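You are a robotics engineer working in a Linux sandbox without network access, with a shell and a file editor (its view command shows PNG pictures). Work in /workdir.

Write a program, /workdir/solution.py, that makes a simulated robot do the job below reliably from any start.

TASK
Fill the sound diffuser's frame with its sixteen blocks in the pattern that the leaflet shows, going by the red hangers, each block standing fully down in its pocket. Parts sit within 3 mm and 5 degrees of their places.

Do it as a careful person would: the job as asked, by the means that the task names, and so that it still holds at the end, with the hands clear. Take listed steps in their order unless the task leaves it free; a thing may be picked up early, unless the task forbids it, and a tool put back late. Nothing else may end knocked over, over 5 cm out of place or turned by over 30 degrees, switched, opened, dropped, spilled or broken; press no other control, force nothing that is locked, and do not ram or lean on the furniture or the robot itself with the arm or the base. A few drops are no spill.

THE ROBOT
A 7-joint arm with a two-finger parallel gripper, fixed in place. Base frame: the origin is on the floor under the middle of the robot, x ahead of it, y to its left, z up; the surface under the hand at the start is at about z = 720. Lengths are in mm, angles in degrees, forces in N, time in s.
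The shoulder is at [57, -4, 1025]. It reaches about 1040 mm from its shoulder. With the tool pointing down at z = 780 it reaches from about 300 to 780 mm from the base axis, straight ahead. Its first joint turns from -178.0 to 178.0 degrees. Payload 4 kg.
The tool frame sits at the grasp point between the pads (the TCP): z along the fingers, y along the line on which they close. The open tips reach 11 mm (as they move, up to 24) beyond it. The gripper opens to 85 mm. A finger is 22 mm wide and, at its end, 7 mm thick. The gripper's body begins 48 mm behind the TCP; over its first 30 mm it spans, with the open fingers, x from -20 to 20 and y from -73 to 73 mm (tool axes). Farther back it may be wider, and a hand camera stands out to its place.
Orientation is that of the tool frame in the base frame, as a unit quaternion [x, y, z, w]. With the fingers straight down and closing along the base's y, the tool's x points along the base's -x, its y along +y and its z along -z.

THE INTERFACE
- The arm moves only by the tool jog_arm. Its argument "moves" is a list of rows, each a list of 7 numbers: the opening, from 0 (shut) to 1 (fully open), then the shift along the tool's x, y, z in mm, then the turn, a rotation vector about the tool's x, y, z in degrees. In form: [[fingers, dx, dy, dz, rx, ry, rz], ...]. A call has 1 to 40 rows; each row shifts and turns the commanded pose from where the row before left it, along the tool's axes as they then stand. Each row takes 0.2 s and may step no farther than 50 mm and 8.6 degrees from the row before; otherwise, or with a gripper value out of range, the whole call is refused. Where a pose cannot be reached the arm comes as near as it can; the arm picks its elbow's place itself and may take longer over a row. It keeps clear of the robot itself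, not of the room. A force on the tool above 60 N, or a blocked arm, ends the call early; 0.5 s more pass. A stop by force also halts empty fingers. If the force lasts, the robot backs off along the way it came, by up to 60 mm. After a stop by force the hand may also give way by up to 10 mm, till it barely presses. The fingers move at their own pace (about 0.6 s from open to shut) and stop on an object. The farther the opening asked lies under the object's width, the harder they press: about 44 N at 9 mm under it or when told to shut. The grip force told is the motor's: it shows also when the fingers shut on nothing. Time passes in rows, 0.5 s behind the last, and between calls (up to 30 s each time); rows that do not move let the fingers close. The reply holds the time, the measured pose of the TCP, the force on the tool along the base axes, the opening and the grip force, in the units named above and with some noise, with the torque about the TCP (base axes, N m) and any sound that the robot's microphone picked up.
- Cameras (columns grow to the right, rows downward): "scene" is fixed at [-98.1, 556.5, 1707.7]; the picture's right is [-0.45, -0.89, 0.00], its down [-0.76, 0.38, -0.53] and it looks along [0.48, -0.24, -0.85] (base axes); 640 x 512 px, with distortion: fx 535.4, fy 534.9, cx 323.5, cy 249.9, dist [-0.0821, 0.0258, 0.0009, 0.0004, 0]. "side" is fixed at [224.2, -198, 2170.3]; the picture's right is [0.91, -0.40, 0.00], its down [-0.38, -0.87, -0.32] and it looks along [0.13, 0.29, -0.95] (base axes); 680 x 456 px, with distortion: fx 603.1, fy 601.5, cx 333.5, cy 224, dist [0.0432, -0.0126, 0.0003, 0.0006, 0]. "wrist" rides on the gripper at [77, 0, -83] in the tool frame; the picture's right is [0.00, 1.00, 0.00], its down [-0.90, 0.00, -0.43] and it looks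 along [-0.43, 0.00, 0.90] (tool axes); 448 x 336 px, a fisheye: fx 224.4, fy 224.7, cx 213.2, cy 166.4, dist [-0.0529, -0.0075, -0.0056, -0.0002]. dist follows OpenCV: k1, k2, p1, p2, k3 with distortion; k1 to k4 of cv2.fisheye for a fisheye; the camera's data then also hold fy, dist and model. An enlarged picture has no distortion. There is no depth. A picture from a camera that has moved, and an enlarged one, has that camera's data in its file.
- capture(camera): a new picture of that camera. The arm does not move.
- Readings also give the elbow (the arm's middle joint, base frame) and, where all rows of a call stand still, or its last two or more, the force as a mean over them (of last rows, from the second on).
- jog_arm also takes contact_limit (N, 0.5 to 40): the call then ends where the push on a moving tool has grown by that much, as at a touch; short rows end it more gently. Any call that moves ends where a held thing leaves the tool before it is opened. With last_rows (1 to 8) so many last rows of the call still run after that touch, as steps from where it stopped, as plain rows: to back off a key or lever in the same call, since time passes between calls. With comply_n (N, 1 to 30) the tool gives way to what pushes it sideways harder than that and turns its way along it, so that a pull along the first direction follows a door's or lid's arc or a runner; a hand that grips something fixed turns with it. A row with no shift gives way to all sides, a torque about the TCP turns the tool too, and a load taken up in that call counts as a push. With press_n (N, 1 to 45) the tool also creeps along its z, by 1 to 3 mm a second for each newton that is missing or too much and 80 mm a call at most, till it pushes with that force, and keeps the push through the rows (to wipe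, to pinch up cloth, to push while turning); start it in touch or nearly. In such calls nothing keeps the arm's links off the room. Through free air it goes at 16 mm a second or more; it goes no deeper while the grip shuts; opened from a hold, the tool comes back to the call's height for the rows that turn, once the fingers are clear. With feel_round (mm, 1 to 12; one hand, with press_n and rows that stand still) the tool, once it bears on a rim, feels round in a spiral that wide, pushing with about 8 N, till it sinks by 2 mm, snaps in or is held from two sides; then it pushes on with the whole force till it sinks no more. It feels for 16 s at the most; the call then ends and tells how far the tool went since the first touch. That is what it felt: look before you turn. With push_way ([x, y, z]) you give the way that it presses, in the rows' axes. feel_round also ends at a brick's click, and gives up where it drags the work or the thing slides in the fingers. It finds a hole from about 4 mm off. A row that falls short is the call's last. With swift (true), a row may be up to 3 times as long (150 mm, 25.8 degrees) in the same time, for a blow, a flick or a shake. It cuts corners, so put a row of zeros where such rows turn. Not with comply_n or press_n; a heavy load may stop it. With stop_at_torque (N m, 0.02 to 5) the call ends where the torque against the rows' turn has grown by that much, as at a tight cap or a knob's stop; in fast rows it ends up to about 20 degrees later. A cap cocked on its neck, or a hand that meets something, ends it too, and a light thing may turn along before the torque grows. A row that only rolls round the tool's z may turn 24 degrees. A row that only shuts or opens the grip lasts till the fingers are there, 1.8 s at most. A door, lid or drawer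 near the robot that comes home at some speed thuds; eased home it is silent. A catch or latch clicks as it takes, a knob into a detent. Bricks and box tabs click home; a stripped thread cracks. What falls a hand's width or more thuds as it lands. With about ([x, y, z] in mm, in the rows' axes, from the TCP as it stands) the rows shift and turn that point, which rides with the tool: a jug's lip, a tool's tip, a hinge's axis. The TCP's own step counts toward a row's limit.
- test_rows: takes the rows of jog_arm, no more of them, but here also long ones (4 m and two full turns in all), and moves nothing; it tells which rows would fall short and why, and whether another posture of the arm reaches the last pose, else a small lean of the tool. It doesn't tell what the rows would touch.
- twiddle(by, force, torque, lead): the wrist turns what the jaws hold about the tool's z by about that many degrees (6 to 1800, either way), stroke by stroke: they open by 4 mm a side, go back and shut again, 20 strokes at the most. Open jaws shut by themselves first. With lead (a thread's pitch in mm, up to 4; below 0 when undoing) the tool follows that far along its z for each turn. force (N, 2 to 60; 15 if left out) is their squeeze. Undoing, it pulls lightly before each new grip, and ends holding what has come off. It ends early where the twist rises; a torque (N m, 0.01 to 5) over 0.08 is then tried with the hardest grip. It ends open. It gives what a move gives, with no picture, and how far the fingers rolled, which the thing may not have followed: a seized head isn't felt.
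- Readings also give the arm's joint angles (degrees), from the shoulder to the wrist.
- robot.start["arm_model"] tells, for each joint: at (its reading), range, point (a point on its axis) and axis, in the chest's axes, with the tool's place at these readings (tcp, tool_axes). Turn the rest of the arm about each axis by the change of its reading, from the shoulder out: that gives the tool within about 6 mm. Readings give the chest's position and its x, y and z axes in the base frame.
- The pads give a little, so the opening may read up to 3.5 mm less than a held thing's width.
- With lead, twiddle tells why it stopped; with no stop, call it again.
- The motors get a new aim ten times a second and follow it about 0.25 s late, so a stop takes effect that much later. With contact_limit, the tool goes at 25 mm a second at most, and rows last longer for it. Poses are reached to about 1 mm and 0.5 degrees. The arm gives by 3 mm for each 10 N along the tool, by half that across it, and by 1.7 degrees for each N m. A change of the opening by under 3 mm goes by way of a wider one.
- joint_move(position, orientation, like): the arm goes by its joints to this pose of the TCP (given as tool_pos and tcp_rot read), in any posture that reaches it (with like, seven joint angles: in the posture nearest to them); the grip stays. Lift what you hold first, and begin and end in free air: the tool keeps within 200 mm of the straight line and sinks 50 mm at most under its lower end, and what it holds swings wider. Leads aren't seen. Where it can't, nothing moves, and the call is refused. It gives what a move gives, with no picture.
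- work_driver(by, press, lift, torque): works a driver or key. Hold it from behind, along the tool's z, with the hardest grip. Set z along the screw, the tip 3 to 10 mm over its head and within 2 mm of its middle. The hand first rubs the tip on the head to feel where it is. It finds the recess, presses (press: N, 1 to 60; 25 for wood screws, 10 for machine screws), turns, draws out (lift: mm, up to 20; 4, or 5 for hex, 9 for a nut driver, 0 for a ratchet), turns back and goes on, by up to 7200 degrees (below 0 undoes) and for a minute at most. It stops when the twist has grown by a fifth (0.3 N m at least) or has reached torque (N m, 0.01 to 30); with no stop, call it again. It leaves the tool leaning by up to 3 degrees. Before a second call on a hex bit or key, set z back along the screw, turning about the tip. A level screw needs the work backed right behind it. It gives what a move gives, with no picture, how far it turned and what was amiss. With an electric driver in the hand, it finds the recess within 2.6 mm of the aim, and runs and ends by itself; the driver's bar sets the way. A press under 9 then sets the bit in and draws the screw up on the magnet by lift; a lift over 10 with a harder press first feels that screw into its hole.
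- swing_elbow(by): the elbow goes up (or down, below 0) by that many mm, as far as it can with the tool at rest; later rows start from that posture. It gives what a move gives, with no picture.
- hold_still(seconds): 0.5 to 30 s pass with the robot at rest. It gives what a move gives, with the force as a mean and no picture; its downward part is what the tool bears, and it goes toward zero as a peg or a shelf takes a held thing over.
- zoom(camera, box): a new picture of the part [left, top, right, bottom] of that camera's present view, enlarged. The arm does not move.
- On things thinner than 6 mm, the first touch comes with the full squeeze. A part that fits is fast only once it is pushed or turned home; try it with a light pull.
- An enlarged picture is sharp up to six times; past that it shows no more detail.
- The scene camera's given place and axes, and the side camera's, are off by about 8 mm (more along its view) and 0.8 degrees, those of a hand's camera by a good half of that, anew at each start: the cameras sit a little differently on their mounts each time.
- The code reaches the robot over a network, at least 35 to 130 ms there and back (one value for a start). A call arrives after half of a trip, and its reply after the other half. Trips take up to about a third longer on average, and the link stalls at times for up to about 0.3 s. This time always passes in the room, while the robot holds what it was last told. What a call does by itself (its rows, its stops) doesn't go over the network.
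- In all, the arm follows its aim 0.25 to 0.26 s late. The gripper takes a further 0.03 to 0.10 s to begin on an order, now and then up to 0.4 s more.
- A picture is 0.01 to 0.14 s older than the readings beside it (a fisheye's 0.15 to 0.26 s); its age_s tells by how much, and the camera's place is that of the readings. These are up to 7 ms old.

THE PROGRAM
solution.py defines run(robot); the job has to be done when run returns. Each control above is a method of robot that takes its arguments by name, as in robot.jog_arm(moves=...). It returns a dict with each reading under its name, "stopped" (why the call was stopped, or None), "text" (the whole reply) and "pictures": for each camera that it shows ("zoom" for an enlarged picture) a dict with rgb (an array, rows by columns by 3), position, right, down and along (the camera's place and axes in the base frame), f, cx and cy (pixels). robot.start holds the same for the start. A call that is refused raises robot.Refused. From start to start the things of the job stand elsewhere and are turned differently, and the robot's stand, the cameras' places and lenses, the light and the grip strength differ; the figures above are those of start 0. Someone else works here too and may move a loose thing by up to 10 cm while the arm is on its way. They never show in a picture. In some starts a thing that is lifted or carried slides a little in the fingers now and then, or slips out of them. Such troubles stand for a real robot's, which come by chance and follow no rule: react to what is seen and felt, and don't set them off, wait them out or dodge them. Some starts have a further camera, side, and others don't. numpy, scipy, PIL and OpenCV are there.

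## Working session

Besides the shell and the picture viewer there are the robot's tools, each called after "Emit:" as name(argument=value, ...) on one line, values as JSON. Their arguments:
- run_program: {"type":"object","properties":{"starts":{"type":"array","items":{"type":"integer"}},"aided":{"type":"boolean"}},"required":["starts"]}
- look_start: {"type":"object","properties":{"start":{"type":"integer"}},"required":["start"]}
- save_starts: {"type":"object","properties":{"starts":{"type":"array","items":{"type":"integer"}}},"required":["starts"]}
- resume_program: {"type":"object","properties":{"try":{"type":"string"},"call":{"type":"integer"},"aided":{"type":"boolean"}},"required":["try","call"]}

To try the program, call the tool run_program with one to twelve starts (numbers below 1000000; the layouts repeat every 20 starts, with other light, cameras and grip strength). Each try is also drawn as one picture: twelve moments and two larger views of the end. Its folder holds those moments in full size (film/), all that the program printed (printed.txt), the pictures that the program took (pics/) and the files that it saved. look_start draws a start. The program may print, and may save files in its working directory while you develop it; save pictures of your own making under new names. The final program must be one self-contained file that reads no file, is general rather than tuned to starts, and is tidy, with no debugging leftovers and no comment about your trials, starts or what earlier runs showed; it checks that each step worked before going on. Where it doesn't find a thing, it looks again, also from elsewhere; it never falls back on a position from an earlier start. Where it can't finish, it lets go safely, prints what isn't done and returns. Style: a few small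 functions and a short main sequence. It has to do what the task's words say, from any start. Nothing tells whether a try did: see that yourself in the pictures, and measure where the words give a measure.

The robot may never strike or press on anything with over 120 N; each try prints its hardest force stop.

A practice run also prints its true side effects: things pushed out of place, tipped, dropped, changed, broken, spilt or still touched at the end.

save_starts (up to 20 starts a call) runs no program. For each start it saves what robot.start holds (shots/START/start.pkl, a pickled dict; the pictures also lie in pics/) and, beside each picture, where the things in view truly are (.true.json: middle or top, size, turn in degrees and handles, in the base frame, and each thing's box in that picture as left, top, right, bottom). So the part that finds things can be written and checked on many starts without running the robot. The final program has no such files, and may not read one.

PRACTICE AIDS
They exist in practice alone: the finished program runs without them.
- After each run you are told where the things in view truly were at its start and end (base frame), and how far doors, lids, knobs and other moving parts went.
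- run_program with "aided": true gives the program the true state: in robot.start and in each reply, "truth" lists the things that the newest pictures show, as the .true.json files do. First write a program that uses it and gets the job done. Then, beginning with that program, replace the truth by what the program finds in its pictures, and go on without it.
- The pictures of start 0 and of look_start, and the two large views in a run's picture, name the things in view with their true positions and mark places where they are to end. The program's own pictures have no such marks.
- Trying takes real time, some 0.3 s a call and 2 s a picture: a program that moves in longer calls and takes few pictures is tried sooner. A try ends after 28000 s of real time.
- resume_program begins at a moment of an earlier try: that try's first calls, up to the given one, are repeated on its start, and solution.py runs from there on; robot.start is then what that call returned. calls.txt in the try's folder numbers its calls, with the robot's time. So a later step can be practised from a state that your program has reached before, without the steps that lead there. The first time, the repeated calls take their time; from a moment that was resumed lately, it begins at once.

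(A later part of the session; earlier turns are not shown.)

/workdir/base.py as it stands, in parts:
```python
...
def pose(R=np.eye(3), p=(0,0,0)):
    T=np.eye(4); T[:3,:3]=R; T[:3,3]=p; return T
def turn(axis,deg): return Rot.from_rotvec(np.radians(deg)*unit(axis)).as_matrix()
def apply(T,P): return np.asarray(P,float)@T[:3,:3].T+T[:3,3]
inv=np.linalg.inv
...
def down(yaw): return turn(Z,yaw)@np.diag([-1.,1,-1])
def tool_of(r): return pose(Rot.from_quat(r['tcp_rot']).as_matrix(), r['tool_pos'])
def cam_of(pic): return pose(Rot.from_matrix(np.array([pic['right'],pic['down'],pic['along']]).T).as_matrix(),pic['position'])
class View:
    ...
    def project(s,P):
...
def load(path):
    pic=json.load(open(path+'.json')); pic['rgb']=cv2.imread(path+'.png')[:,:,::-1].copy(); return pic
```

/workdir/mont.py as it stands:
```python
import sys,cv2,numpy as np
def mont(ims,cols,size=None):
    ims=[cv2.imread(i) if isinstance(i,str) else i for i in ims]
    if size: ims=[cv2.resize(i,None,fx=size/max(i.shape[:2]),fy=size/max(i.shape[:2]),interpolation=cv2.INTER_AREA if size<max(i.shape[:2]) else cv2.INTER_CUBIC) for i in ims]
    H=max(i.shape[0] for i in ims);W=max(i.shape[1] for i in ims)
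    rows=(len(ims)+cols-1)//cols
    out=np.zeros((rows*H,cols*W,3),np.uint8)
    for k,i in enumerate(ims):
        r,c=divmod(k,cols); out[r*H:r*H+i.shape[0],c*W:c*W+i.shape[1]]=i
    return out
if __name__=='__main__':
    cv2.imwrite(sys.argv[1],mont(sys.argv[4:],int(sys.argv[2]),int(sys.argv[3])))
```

View /workdir/pics/m.png

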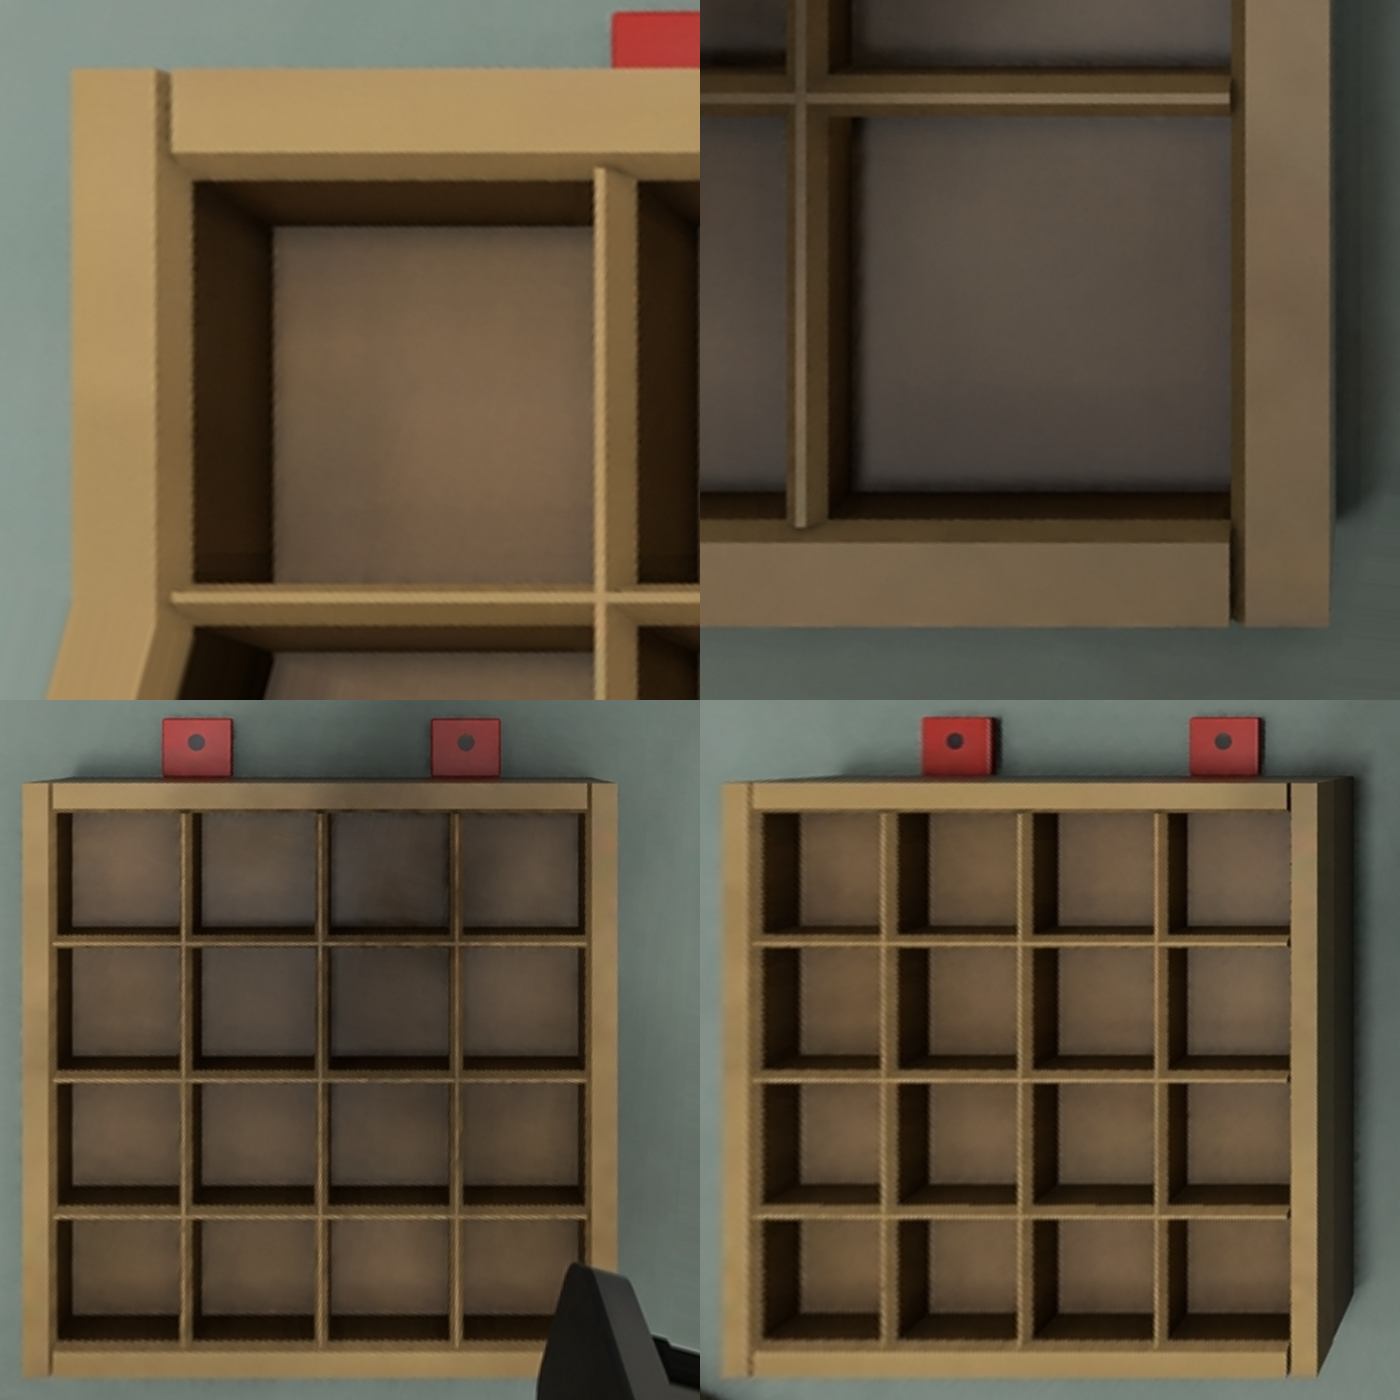

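```bash
cd /workdir; cat > meas2.py <<'EOF'
from base import *
from mont import mont
from scipy.optimize import least_squares
fix,F=pickle.load(open('cal0.pkl','rb'))
# leaflet corners by hand: TL,TR,BR,BL
sc=View(load('runs/002_start0/pics/001_zoom')); sc0=View(load('runs/002_start0/pics/000_scene'))
sd=View(load('runs/002_start0/pics/000_side')); w=View(load('runs/003_start0/pics/060_zoom'),fix)
k=640/600; kw=448/600
obs=[(sc,[49*k,310*k],0),(sc,[254*k,16*k],1),(sc,[412*k,188*k],2),(sc,[280*k,463*k],3),(w,[85*kw,246*kw],2),(w,[471*kw,262*kw],3)]
def corners(x):
    T=pose(turn(Z,x[2])@turn(X,x[3]),[x[0],x[1],720]); W,H=x[4:6]
    return T,apply(T,[[-W/2,H,0],[W/2,H,0],[W/2,0,0],[-W/2,0,0]])
def res(x):
    P=corners(x)[1]; return np.concatenate([(v.project(P[i])-uv)*(1 if v is w else .2) for v,uv,i in obs])
r=least_squares(res,[600,550,-20,55,380,300]); print(r.x.round(1),r.fun.round(1)); T,P=corners(r.x); print(P.round())
def sample(img,uv): return cv2.remap(img,uv[...,0].astype(np.float32),uv[...,1].astype(np.float32),cv2.INTER_LINEAR)
g=np.stack(np.meshgrid(np.arange(-220,220,.5),np.arange(330,-20,-.5)),-1); g=np.concatenate([g,np.zeros(g.shape[:2]+(1,))],-1)
ims=[sample(v.rgb,v.project(apply(T,g)))[:,:,::-1] for v in (sc,w)]
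# hand: side view rectified on tool xz plane, and yz plane
for n,yaw,pl in [('050',63,0),('040',-27,1)]:
    v=View(load('runs/003_start0/pics/'+n+'_zoom')); Tt=pose(down(yaw),[330,330,1120])
    a=np.stack(np.meshgrid(np.arange(-140,140,.4),np.arange(-240,40,.4)),-1)
    g=np.zeros(a.shape[:2]+(3,)); g[...,pl]=a[...,0]; g[...,2]=a[...,1]
    im=np.clip(255*(sample(v.rgb,v.project(apply(Tt,g)))/255.)**.6,0,255).astype(np.uint8)[:,:,::-1].copy()
    for q in range(-140,141,20): cv2.line(im,(int((q+140)/.4),0),(int((q+140)/.4),700),(0,0,255) if q==0 else (255,255,0),1)
    for q in range(-240,41,20): cv2.line(im,(0,int((q+240)/.4)),(700,int((q+240)/.4)),(0,0,255) if q==0 else (255,255,0),1)
    ims.append(im); print(apply(inv(Tt),v.T[:3,3]))
cv2.imwrite('pics/m.png',mont(ims,2))
EOF
python3 meas2.py
```

```text
[595.4 543.5 -42.5  60.6 425.8 311.4] [-0.6  0.3  0.7  0.   1.   1.5  0.   1.4 -0.1  0.6 -0.5 -0.3]
[[542. 800. 991.]
 [856. 512. 991.]
 [752. 400. 720.]
 [438. 687. 720.]]
[  -7.45964479  484.2687412  -587.7       ]
[ 484.2687412     7.45964479 -587.7       ]
```

View /workdir/pics/m.png

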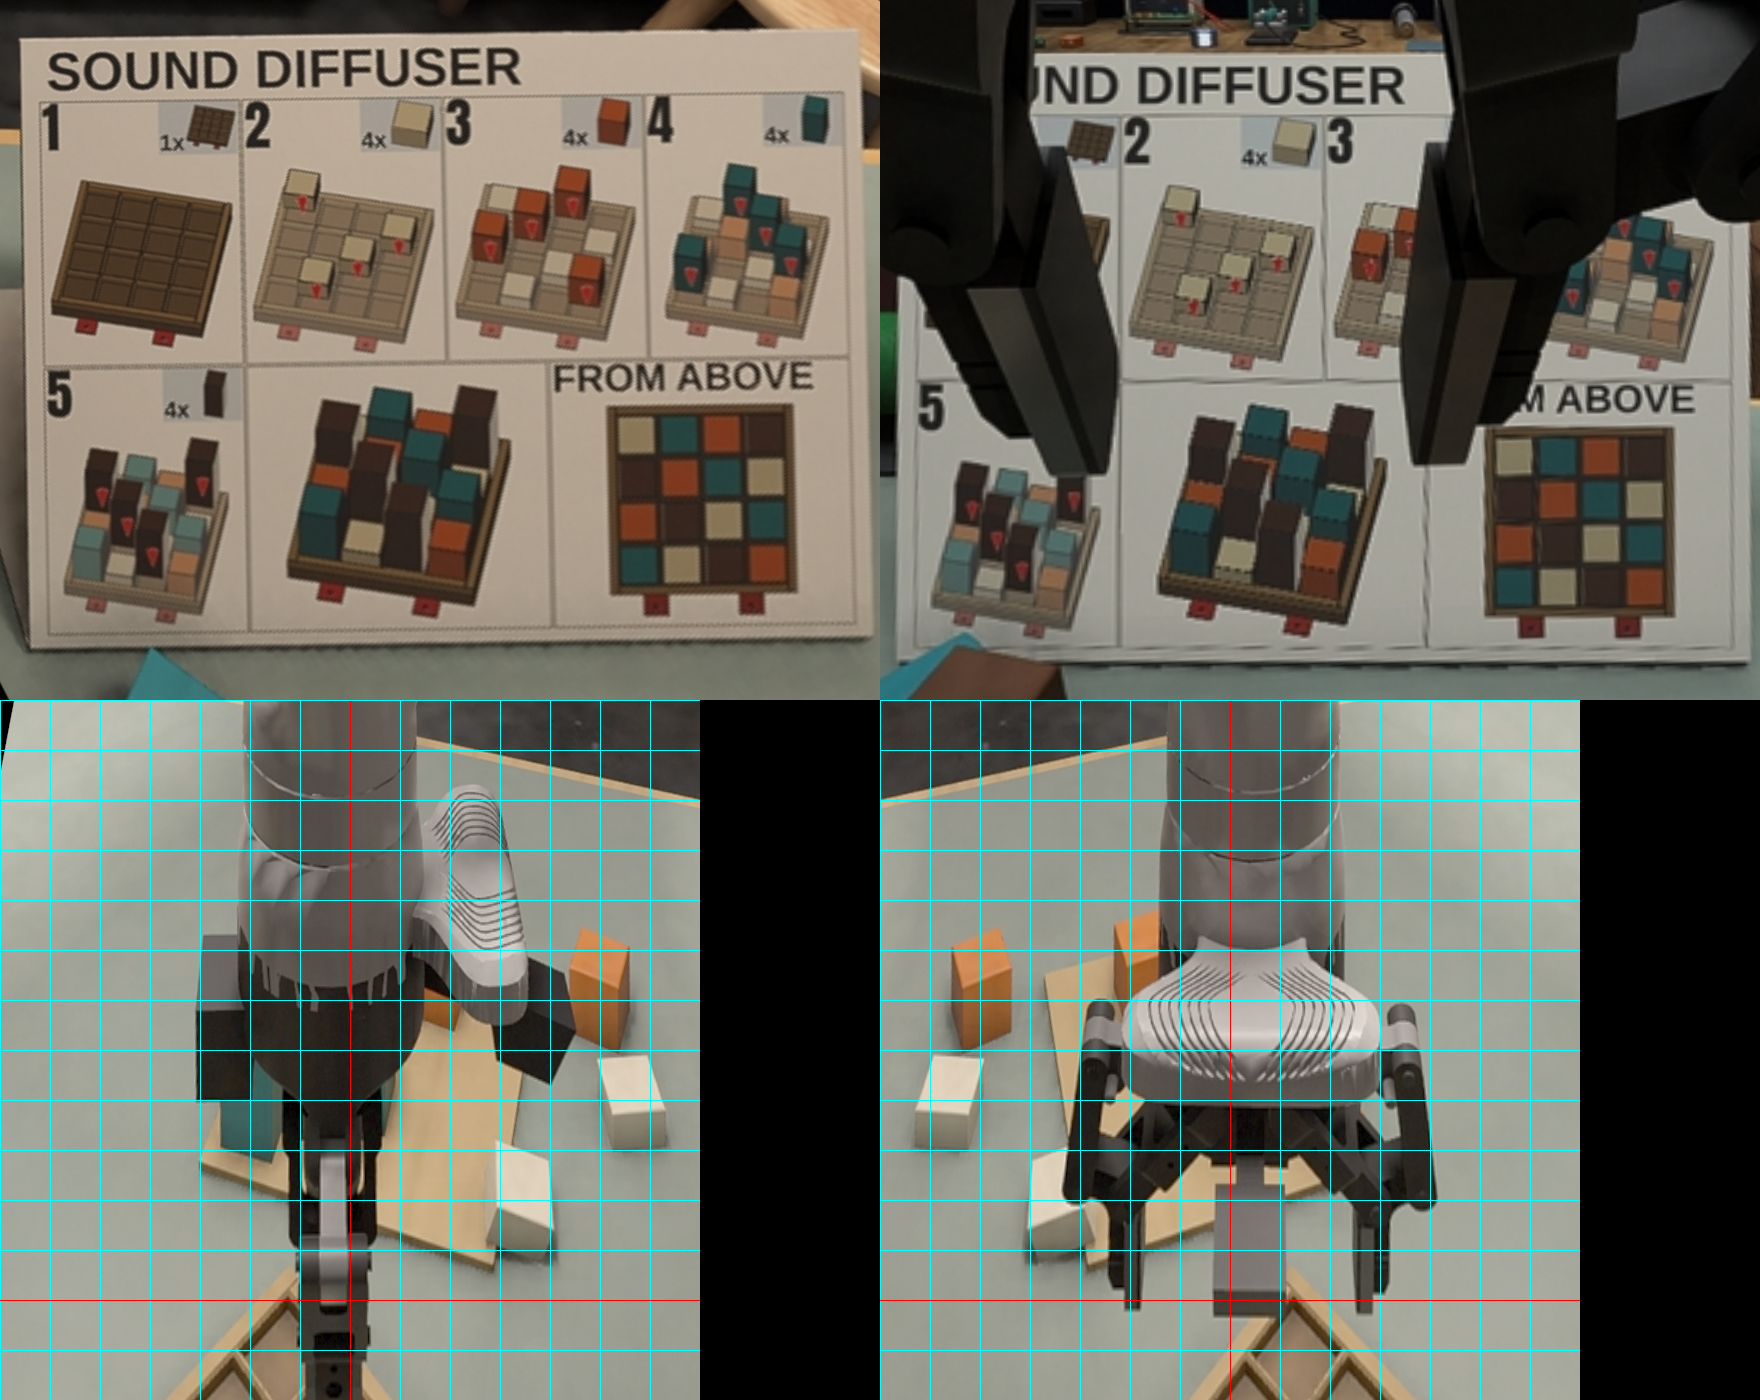

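```bash
cd /workdir; cat > armdev.py <<'EOF'
def wrap(a): return (a+180)%360-180
def bearing(p): return np.degrees(np.arctan2(p[1],p[0]-60))
class Arm:
    def __init__(s,robot):
        s.robot=robot; s.r=robot.start
        m=robot.start['arm_model']; P=np.array(m['point']); ch=np.array(robot.start['chest position'])
        s.S=ch+[P[0,0],P[0,1],P[1,2]]
        s.L=[np.linalg.norm(a-b) for a,b in[(P[1],P[3]),(P[3],P[5]),(P[5],np.array(m['tcp']))]]
        s.mount=inv(tool_of(s.r))@cam_of(s.r['pictures']['wrist']); s.open=1.
    @property
    def T(s): return tool_of(s.r)
    def posture(s,T):
        a,b,c=s.L; d=T[:3,3]-c*T[:3,2]-s.S; D=np.linalg.norm(d)
        cs=(D*D-a*a-b*b)/(2*a*b)
        if abs(cs)>1: return None
        q4=np.arccos(cs); q1=np.arctan2(d[1],d[0]); q2=np.arctan2(np.hypot(d[0],d[1]),d[2])-np.arctan2(b*np.sin(q4),a+b*cs)
        M=Rot.from_euler('ZY',[q1,q2+q4]).as_matrix().T@T[:3,:3]
        e=Rot.from_matrix(M).as_euler('ZYZ',degrees=True)
        return np.array([*np.degrees([q1,q2,0,q4]),-e[0],e[1],wrap(180-e[2])])
    def jump(s,T):
        s.r=s.robot.joint_move(position=T[:3,3].tolist(),orientation=Rot.from_matrix(T[:3,:3]).as_quat().tolist(),like=s.posture(T).tolist())
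    def split(s,T):
        z=T[:3,2]; ax=np.cross(-Z,z); n=np.linalg.norm(ax); lean=ax/max(n,1e-9)*np.arctan2(n,-z[2])
        R=Rot.from_rotvec(-lean).as_matrix()@T[:3,:3]
        b=bearing(T[:3,3]-s.L[2]*z)
        return np.r_[T[:3,3],lean,b+wrap(np.degrees(np.arctan2(R[1,0],R[0,0]))-b)]
    def join(s,v): return pose(Rot.from_rotvec(v[3:6]).as_matrix()@down(v[6]+180),v[:3])
    def line(s,A,B,step=40):
        a,b=s.split(A),s.split(B); d=b-a
        n=int(np.ceil(max(np.linalg.norm(d[:3])/step,(np.degrees(np.linalg.norm(d[3:6]))+abs(d[6]))/8,1)))
        return [s.join(a+d*k/n) for k in range(1,n+1)]
    def follow(s,path,**kw):
        rows=[];A=s.T
        for B in path:
            D=inv(A)@B; rows.append([s.open,*D[:3,3].tolist(),*np.degrees(Rot.from_matrix(D[:3,:3]).as_rotvec()).tolist()]); A=B
        for i in range(0,len(rows),40): s.r=s.robot.jog_arm(moves=rows[i:i+40],**kw)
    def go(s,T,**kw):
        s.follow(s.line(s.T,T),**kw)
        D=inv(T)@s.T; print('go',T[:3,3].round(),'err',D[:3,3].round(1),np.degrees(Rot.from_matrix(D[:3,:3]).as_rotvec()).round(1),np.round(s.r['joint angles']),s.posture(T).round(),s.r['stopped'])
EOF
cat base.py armdev.py > solution.py; cat >> solution.py <<'EOF'
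def run(robot):
    st=robot.start; arm=Arm(robot); data=dict(start=st,pics=[]); truth={}
    def keep(tag,r,key):
        data['pics'].append((tag,r['pictures'][key],arm.r)); 
        for t in r.get('truth',[]): truth[(t['name'],tuple(t['centre']))]=t
    def zoom(tag,P):
        v=View(st['pictures']['wrist']); v.T=arm.T@arm.mount
        uv=v.project(P); lo=np.clip(uv.min(0),0,[448,336]);hi=np.clip(uv.max(0),0,[448,336])
        keep(tag,robot.zoom(camera='wrist',box=[int(lo[0]),int(lo[1]),int(hi[0]),int(hi[1])]),'zoom')
    fr=[t for t in st['truth'] if 'frame' in t['name']][0]; c=np.array(fr['centre']); az=bearing(c)
    def over(a,r,tilt,z=1060): return pose(turn(Z,a)@turn(Y,-tilt)@down(180),turn(Z,a)@[r-60,0,z]+[60,0,0])
    first=True
    for a,r,t in [(-48,480,5),(-16,480,5),(16,480,5),(48,480,5),(42,680,15),(14,680,15),(-14,680,15),(-42,680,15)]:
        T=over(az+a,r,t)
        if first: arm.jump(T); first=False
        else: arm.go(T)
        arm.r=robot.hold_still(seconds=.5)
        keep('survey',robot.capture(camera='wrist'),'wrist')
    F=pose(turn(Z,fr['yaw']),[c[0],c[1],720])@pose(p=[0,11,0]); c=F[:3,3]+[0,0,32]
    corners=apply(F,[[x,y,32] for x in(-105,105) for y in (-105,105)])
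    def aim(c,yaw,tilt,d,up=15):
        R=down(yaw)@turn(Y,tilt); C=R@arm.mount[:3,:3]
        return pose(C,c-C@turn(X,up)[:,2]*d)@inv(arm.mount)
    arm.go(over(az,500,0))
    for yaw,tilt,d in [(-135,0,290),(-45,-20,300),(45,10,330),(135,-15,290)]:
        arm.go(aim(c,az+180+yaw,tilt,d)); arm.r=robot.hold_still(seconds=.5); zoom('frame',corners)
    blocks=[t for t in truth.values() if 'block' in t['name']]
    blocks.sort(key=lambda t:-t['tilt']-('tall' in t['name'])-.5*('low' in t['name']))
    blocks=sorted(blocks[:7],key=lambda t:bearing(t['centre']))
    for t in blocks:
        c=np.array(t['centre'])
        for tilt in (0,10,20,30,40):
            T=aim(c,bearing(c)+180,tilt,270,10); q=arm.posture(T)
            if q is not None and q[3]>20: break
        H=arm.T.copy(); H[2,3]=1050; H2=T.copy(); H2[2,3]=1050
        if arm.posture(H2) is None or arm.posture(H) is None: continue
        arm.go(H);arm.go(H2);arm.go(T);arm.r=robot.hold_still(seconds=.5)
        zoom('block',c+np.array([[x,y,0] for x in(-90,90) for y in(-90,90)]))
    data['truth']=list(truth.values()); print(len(truth))
    pickle.dump(data,open('data.pkl','wb'))
EOF
```

```text
(no output)
```

Emit:
run_program(starts=[14], aided=true)

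```text
start 14: the program ran to its end; ended at 94 s after 67 calls; force stops 0; side effects: none; picture: runs/004_start14/film.png
truly, at the start (base frame, mm): diffuser frame middle [478.0, 288.0, 736.0], turned 141.0 degrees; low diffuser block middle [652.0, 42.0, 744.0], turned -128.0 degrees; medium diffuser block middle [679.0, 117.0, 769.0], turned -147.0 degrees; short diffuser block middle [602.0, -25.0, 747.0], turned -23.0 degrees; tall diffuser block middle [910.0, 26.0, 740.0], turned 56.0 degrees; tall diffuser block middle [849.0, 213.0, 740.0], turned 57.0 degrees; short diffuser block middle [787.0, 29.0, 756.0], turned -162.0 degrees; medium diffuser block middle [703.0, 255.0, 760.0], turned 150.0 degrees; low diffuser block middle [582.0, 84.0, 744.0], turned 0.0 degrees; short diffuser block middle [212.0, 477.0, 756.0], turned -53.0 degrees; tall diffuser block middle [393.0, 561.0, 781.0], turned 12.0 degrees; low diffuser block middle [155.0, 401.0, 735.0], turned -125.0 degrees; medium diffuser block middle [378.0, 452.0, 740.0], turned -123.0 degrees; medium diffuser block middle [289.0, 573.0, 769.0], turned 100.0 degrees; low diffuser block middle [75.0, 513.0, 735.0], turned 57.0 degrees; tall diffuser block middle [202.0, 702.0, 772.0], turned 36.0 degrees
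truly, at the end (base frame, mm): diffuser frame middle [478.0, 288.0, 736.0], turned 141.0 degrees; low diffuser block middle [652.0, 42.0, 744.0], turned -128.0 degrees; medium diffuser block middle [679.0, 117.0, 769.0], turned -147.0 degrees; short diffuser block middle [602.0, -25.0, 747.0], turned -23.0 degrees; tall diffuser block middle [910.0, 26.0, 740.0], turned 56.0 degrees; tall diffuser block middle [849.0, 213.0, 740.0], turned 57.0 degrees; short diffuser block middle [787.0, 29.0, 756.0], turned -162.0 degrees; medium diffuser block middle [703.0, 255.0, 760.0], turned 150.0 degrees; low diffuser block middle [582.0, 84.0, 744.0], turned 0.0 degrees; short diffuser block middle [212.0, 477.0, 756.0], turned -53.0 degrees; tall diffuser block middle [393.0, 561.0, 781.0], turned 12.0 degrees; low diffuser block middle [155.0, 401.0, 735.0], turned -125.0 degrees; medium diffuser block middle [378.0, 452.0, 740.0], turned -123.0 degrees; medium diffuser block middle [289.0, 573.0, 769.0], turned 100.0 degrees; low diffuser block middle [75.0, 513.0, 735.0], turned 57.0 degrees; tall diffuser block middle [202.0, 702.0, 772.0], turned 36.0 degrees
-0.9  0.9  0.7] [ 0.1 -0.  -0. ] [  6.  36. -61.  97.  50.  67.  87.] [ 45.  22.   0.  99.  16.  51. 116.] None
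go [ 444.  287. 1050.] err [ 2.6 -0.1 -1.5] [ 0. -0.  0.] [  4.  30. -65.  86.  42.  80.  97.] [ 45.  17.   0.  87.  13.  68. 120.] None
go [ 647.   40. 1050.] err [ 3.8  1.5 -0.8] [ 0.4 -0.2  0. ] [ -5.  44. -25.  44.  17.  95.  -8.] [ 4. 41.  0. 46. -0. 93.  0.] None
go [647.  40. 921.] err [-0.4  0.5  1. ] [-0.3  0.1 -0.1] [ -8.  46. -25.  64.  19.  73. -12.] [ 4. 44.  0. 65. -0. 72.  0.] None
go [ 647.   41. 1050.] err [1.9 1.7 2. ] [-0.   0.1  0. ] [ -5.  43. -25.  46.  17.  94.  -8.] [ 4. 41.  0. 47.  0. 93.  0.] None
go [ 578.   82. 1050.] err [-1.8  2.4  1. ] [-0.   0.2  0.1] [ -7.  33. -29.  65.  15.  85. -11.] [ 9. 30.  0. 65. -0. 85.  0.] None
go [578.  82. 921.] err [ 0.2 -1.5 -2.5] [ 0.1 -0.2 -0.1] [ -6.  38. -27.  80.  18.  66. -13.] [ 9. 35.  0. 81. -0. 64.  0.] None
go [ 577.   83. 1050.] err [-3.  -2.6  2.9] [-0.   0.1 -0. ] [ -6.  33. -29.  66.  15.  85. -11.] [ 9. 30.  0. 65. -0. 85.  0.] None
go [ 787.  195. 1050.] err [3.  0.5 2.8] [-0.2 -0.5  0.1] [ 11.  57. -24.  19.  22.  86.  -4.] [15. 54.  0. 24. -0. 82.  0.] None
go [787. 195. 905.] err [ 2.  -0.5 -1.6] [-0.1  0.2 -0.2] [  6.  56. -25.  49.  25.  59. -11.] [15. 54.  0. 50. -0. 56.  0.] None
go [ 788.  196. 1050.] err [-0.5  1.3 -0.5] [0.1 0.1 0. ] [ 10.  55. -25.  23.  22.  83.  -5.] [15. 54.  0. 24.  0. 82.  0.] None
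go [ 377.  447. 1050.] err [ 2.3 -1.3  0.2] [-0.4  0.3  0.3] [ 39.  38. -36.  58.  22.  90. -14.] [55. 34.  0. 59. -0. 87.  0.] None
go [377. 447. 917.] err [-2.9 -3.2 -1.1] [ 0.6 -0.1 -0.2] [ 36.  43. -36.  75.  25.  70. -18.] [55. 38.  0. 76.  0. 66.  0.] None
go [ 372.  447. 1050.] err [-2.1  2.6 -3. ] [-0.1  0.1 -0. ] [ 37.  37. -37.  59.  21.  90. -13.] [55. 33.  0. 60. -1. 87.  0.] None
go [ 392.  556. 1050.] err [ 2.  -1.8  1.5] [-0.1 -0.2 -0. ] [ 57.  59. -30.  12.  28. 111.  -3.] [ 59.  56.   0.  15.  -0. 109.   0.] None
go [392. 556. 958.] err [-1.1  0.7  0.6] [-0.1 -0.2 -0. ] [ 49.  56. -34.  39.  28.  90. -11.] [59. 52.  0. 40. -0. 88.  0.] None
go [ 392.  555. 1050.] err [ 2.  -1.4 -0.8] [ 0.1  0.1 -0.1] [ 56.  59. -32.  12.  29. 111.  -4.] [ 59.  56.   0.  15.   0. 109.   0.] None
go [ 197.  667. 1050.] err [-1.1  3.7  1.4] [-0.3 -0.2  0.3] [ 70.  52. -36.  30.  30.  92.  -9.] [78. 49.  0. 31. -0. 90.  0.] None
go [197. 667. 946.] err [-0.4 -2.4 -2.3] [ 0.3  0.2 -0.2] [ 66.  53. -35.  50.  30.  74. -14.] [78. 49.  0. 51. -0. 71.  0.] None
16
```

```bash
cd /workdir; head -14 runs/004_start14/printed.txt; python3 - <<'EOF'
from base import *
from mont import mont
d=pickle.load(open('runs/004_start14/data.pkl','rb'))
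for t,p,r in d['pics'][:12]: print(t,r['tool_pos'],r['time'])
cv2.imwrite('pics/m.png',mont([p['rgb'][:,:,::-1] for t,p,r in d['pics']][:20],4))
EOF
```

```text
go [ 458.  134. 1060.] err [-3.  -2.7  0.9] [-0.2  0.2  0. ] [  7.  12. -15.  91.   4.  72.  -4.] [19. 12.  0. 91. -0. 72.  0.] None
go [ 327.  324. 1060.] err [ 0.3  4.4 -0.1] [-0.2 -0.3  0.1] [ 28.  14. -29.  90.   8.  73.  -7.] [51. 12.  0. 91. -0. 72.  0.] None
go [ 114.  416. 1060.] err [-0.4  0.2 -3.6] [ 0.2  0.  -0.3] [ 51.  16. -42.  89.  12.  74. -11.] [83. 12.  0. 91. -0. 72.  0.] None
go [ 204.  603. 1060.] err [3.4 0.8 4.6] [ 0.1 -0.3  0.1] [ 60.  37. -34.  59.  23.  74. -13.] [77. 33.  0. 61. -0. 71.  0.] None
go [ 470.  465. 1060.] err [-1.1  1.3 -2.1] [0.1 0.2 0.2] [ 34.  35. -28.  61.  18.  72. -11.] [49. 33.  0. 61. -0. 71.  0.] None
go [ 640.  218. 1060.] err [-0.9 -1.3  1.1] [-0.1 -0.2 -0.1] [ 11.  34. -19.  61.  13.  72.  -8.] [21. 33.  0. 61. -0. 71.  0.] None
go [ 675.  -80. 1060.] err [-3.9  1.  -0.6] [ 0.1 -0.1  0.2] [-14.  33. -13.  62.   8.  71.  -5.] [-7. 33.  0. 61. -0. 71.  0.] None
go [ 422.  250. 1060.] err [ 4.   1.9 -2.3] [-0.3  0.   0. ] [ 15.  21. -29.  80.  11.  81.  -9.] [35. 18.  0. 82.  0. 80.  0.] None
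go [474. 303. 954.] err [1.4 0.4 0.1] [-0.3  0.   0.1] [  37.   32.    2.   80.   -1.   68. -135.] [  36.   32.    0.   80.   -0.   68. -137.] None
go [522. 268. 959.] err [ 0.3 -0.1  0.4] [ 0.1  0.2 -0.1] [ 14.  49. -23.  53.   4.  95. -43.] [ 24.  47.   0.  54. -11.  96. -34.] None
go [462. 222. 987.] err [-0.3 -1.  -0.4] [0.  0.  0.2] [-11.  28. -52.  94.  17.  62.  37.] [ 23.  20.   0.  95. -10.  60.  61.] None
go [443. 286. 954.] err [-0.9  0.9  0.7] [ 0.1 -0.  -0. ] [  6.  36. -61.  97.  50.  67.  87.] [ 45.  22.   0.  99.  16.  51. 116.] None
go [ 444.  287. 1050.] err [ 2.6 -0.1 -1.5] [ 0. -0.  0.] [  4.  30. -65.  86.  42.  80.  97.] [ 45.  17.   0.  87.  13.  68. 120.] None
go [ 647.   40. 1050.] err [ 3.8  1.5 -0.8] [ 0.4 -0.2  0. ] [ -5.  44. -25.  44.  17.  95.  -8.] [ 4. 41.  0. 46. -0. 93.  0.] None
survey [468.3, -97.7, 1060.0] 9.6
survey [454.5, 135.4, 1058.8] 12.7
survey [330.3, 321.5, 1060.1] 15.7
survey [114.8, 415.7, 1063.8] 18.7
survey [206.0, 606.5, 1056.8] 21.7
survey [470.6, 462.4, 1062.6] 25.1
survey [638.7, 218.8, 1058.8] 28.5
survey [670.1, -80.0, 1059.0] 32.0
frame [473.1, 302.1, 954.6] 40.4
frame [521.8, 268.7, 958.5] 45.0
frame [460.6, 221.8, 986.6] 49.8
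frame [444.0, 287.0, 953.3] 54.4
```

View /workdir/pics/m.png

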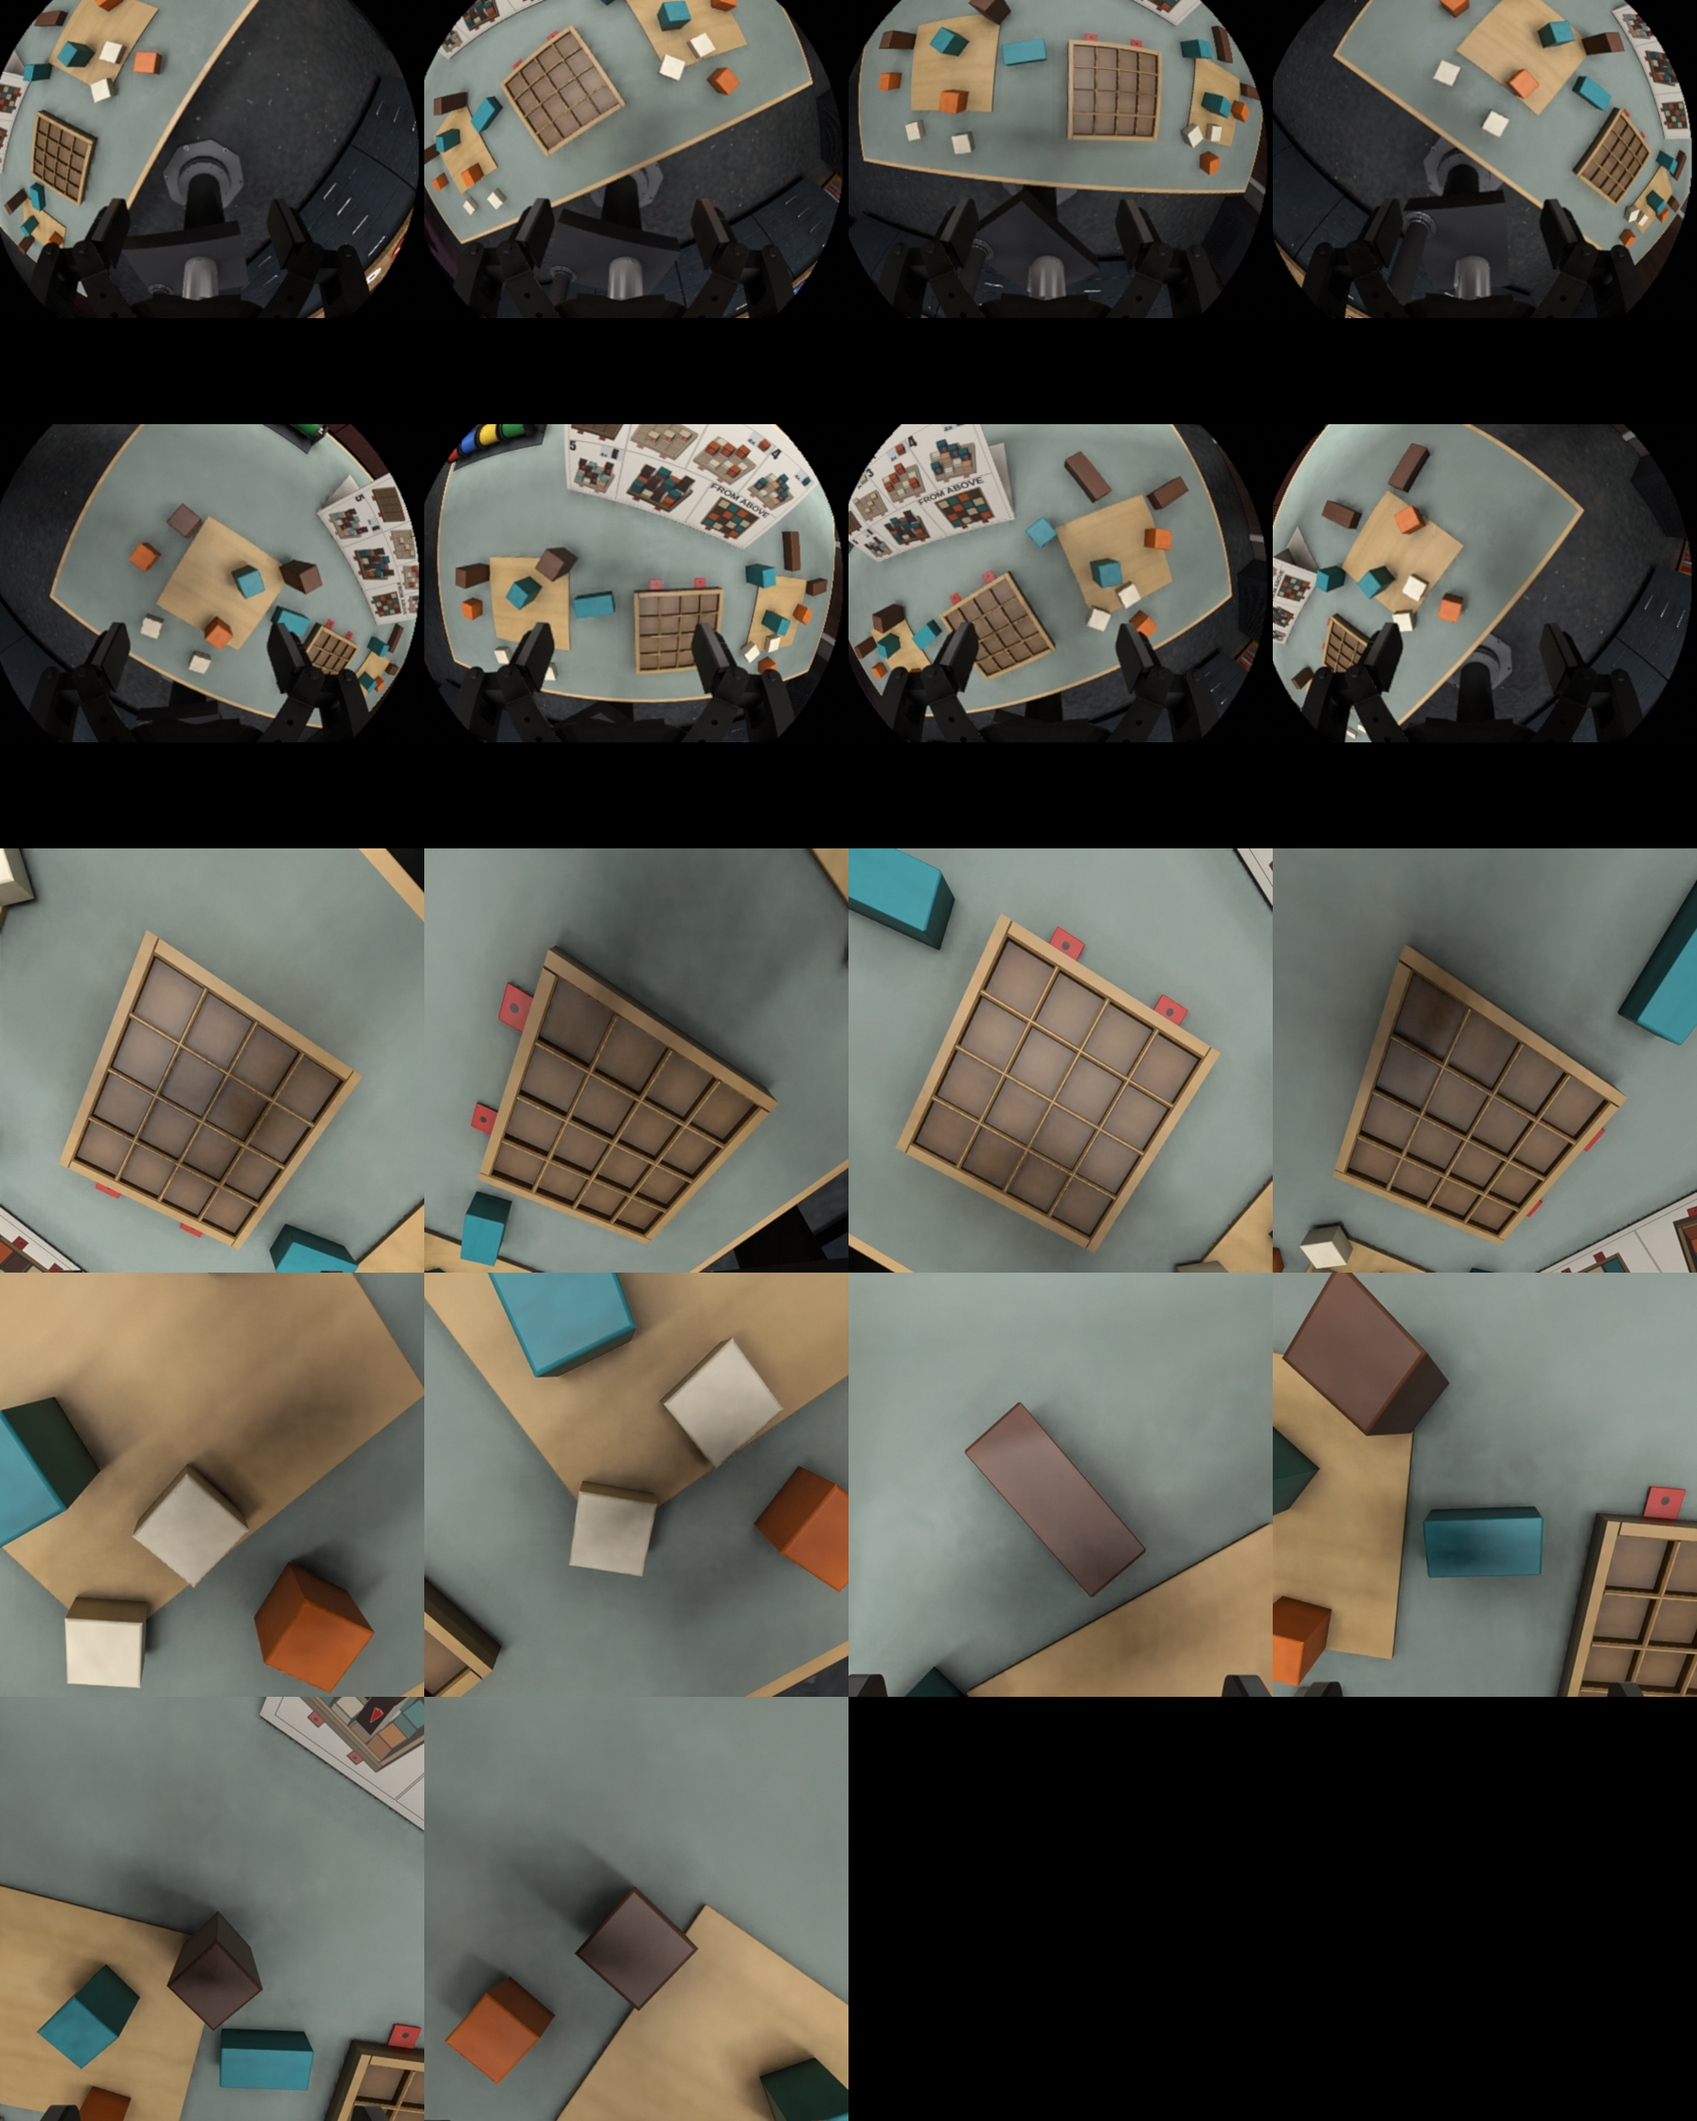

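```bash
cd /workdir; cp solution.py collect1.py; cat base.py armdev.py > solution.py; cat >> solution.py <<'EOF'
def run(robot):
    st=robot.start; arm=Arm(robot); f=open('log.txt','w')
    def rep(tag,T):
        D=inv(T)@arm.T; print(tag,arm.r['time'],D[:3,3].round(1),np.degrees(Rot.from_matrix(D[:3,:3]).as_rotvec()).round(1),arm.r['force'],arm.r['gripper_width'],arm.r['stopped'],file=f)
    def rows(A,path):
        out=[]
        for B in path:
            D=inv(A)@B; out.append([arm.open,*D[:3,3].tolist(),*np.degrees(Rot.from_matrix(D[:3,:3]).as_rotvec()).tolist()]); A=B
        return out
    P=lambda x,y,z,yaw=180:pose(down(yaw),[x,y,z])
    A=P(450,100,1000); arm.jump(A); rep('jump',A)
    for B in [P(450,300,1000),P(600,300,950),P(450,100,1000)]:
        arm.r=robot.jog_arm(moves=rows(A,arm.line(A,B))); rep('cmd',B)
        for k in range(2): arm.r=robot.hold_still(seconds=.5); rep('  hold',B)
        arm.r=robot.jog_arm(moves=[[1,0,0,0,0,0,0]]*2); rep('  zero',B)
        A=B
    for B in [P(450,300,1000),P(600,300,950),P(450,100,1000)]:
        arm.r=robot.jog_arm(moves=rows(A,arm.line(A,B)+[B,B])); rep('cmd+2',B)
        for k in range(2):
            arm.r=robot.jog_arm(moves=rows(arm.T,[B])); rep('  corr',B)
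        A=B
    for k in range(4):
        arm.r=robot.jog_arm(moves=[[1,.4,0,0,0,0,0]]); rep('  small',B)
    # touch the table with the tips at several openings
    for w in (85,50,40,0):
        arm.open=w/85; B=P(380,190,760,200); arm.follow(arm.line(arm.T,B)+[B]*3); rep('over',B)
        arm.r=robot.jog_arm(moves=[[arm.open,0,0,10,0,0,0]]*4,contact_limit=4); rep('touch %d'%w,B); print(arm.r['text'] if w==0 else arm.r['tool_pos'],file=f)
        arm.r=robot.hold_still(seconds=.5); rep('  hold',B)
        arm.r=robot.jog_arm(moves=[[arm.open,0,0,-10,0,0,0]]*1); rep('  up10',B)
    f.close()
EOF
```

```text
(no output)
```

Emit:
run_program(starts=[0], aided=true)

```text
start 0: the program ran to its end; ended at 61 s after 42 calls; force stops 0; side effects: none; picture: runs/005_start0/film.png
truly, at the start (base frame, mm): diffuser frame middle [492.0, 294.0, 736.0], turned -165.0 degrees; low diffuser block middle [600.0, -63.0, 735.0], turned -24.0 degrees; medium diffuser block middle [699.0, 112.0, 769.0], turned 48.0 degrees; short diffuser block middle [671.0, -93.0, 747.0], turned 126.0 degrees; tall diffuser block middle [832.0, 107.0, 781.0], turned 113.0 degrees; tall diffuser block middle [775.0, 138.0, 781.0], turned -43.0 degrees; short diffuser block middle [740.0, 20.0, 756.0], turned 131.0 degrees; medium diffuser block middle [721.0, 192.0, 769.0], turned -44.0 degrees; low diffuser block middle [583.0, 54.0, 741.0], turned -34.0 degrees; short diffuser block middle [194.0, 505.0, 756.0], turned -47.0 degrees; tall diffuser block middle [432.0, 529.0, 772.0], turned 123.0 degrees; low diffuser block middle [289.0, 373.0, 735.0], turned -24.0 degrees; medium diffuser block middle [340.0, 448.0, 760.0], turned 108.0 degrees; medium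 diffuser block middle [424.0, 613.0, 740.0], turned -84.0 degrees; low diffuser block middle [156.0, 550.0, 744.0], turned 29.0 degrees; tall diffuser block middle [341.0, 732.0, 740.0], turned -32.0 degrees
truly, at the end (base frame, mm): diffuser frame middle [492.0, 294.0, 736.0], turned -165.0 degrees; low diffuser block middle [600.0, -63.0, 735.0], turned -24.0 degrees; medium diffuser block middle [699.0, 112.0, 769.0], turned 48.0 degrees; short diffuser block middle [671.0, -93.0, 747.0], turned 126.0 degrees; tall diffuser block middle [832.0, 107.0, 781.0], turned 113.0 degrees; tall diffuser block middle [775.0, 138.0, 781.0], turned -43.0 degrees; short diffuser block middle [740.0, 20.0, 756.0], turned 131.0 degrees; medium diffuser block middle [721.0, 192.0, 769.0], turned -44.0 degrees; low diffuser block middle [583.0, 54.0, 741.0], turned -34.0 degrees; short diffuser block middle [194.0, 505.0, 756.0], turned -47.0 degrees; tall diffuser block middle [432.0, 529.0, 772.0], turned 123.0 degrees; low diffuser block middle [289.0, 373.0, 735.0], turned -24.0 degrees; medium diffuser block middle [340.0, 448.0, 760.0], turned 108.0 degrees; medium diffuser block middle [424.0, 613.0, 740.0], turned -84.0 degrees; low diffuser block middle [156.0, 550.0, 744.0], turned 29.0 degrees; tall diffuser block middle [341.0, 732.0, 740.0], turned -32.0 degrees
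```

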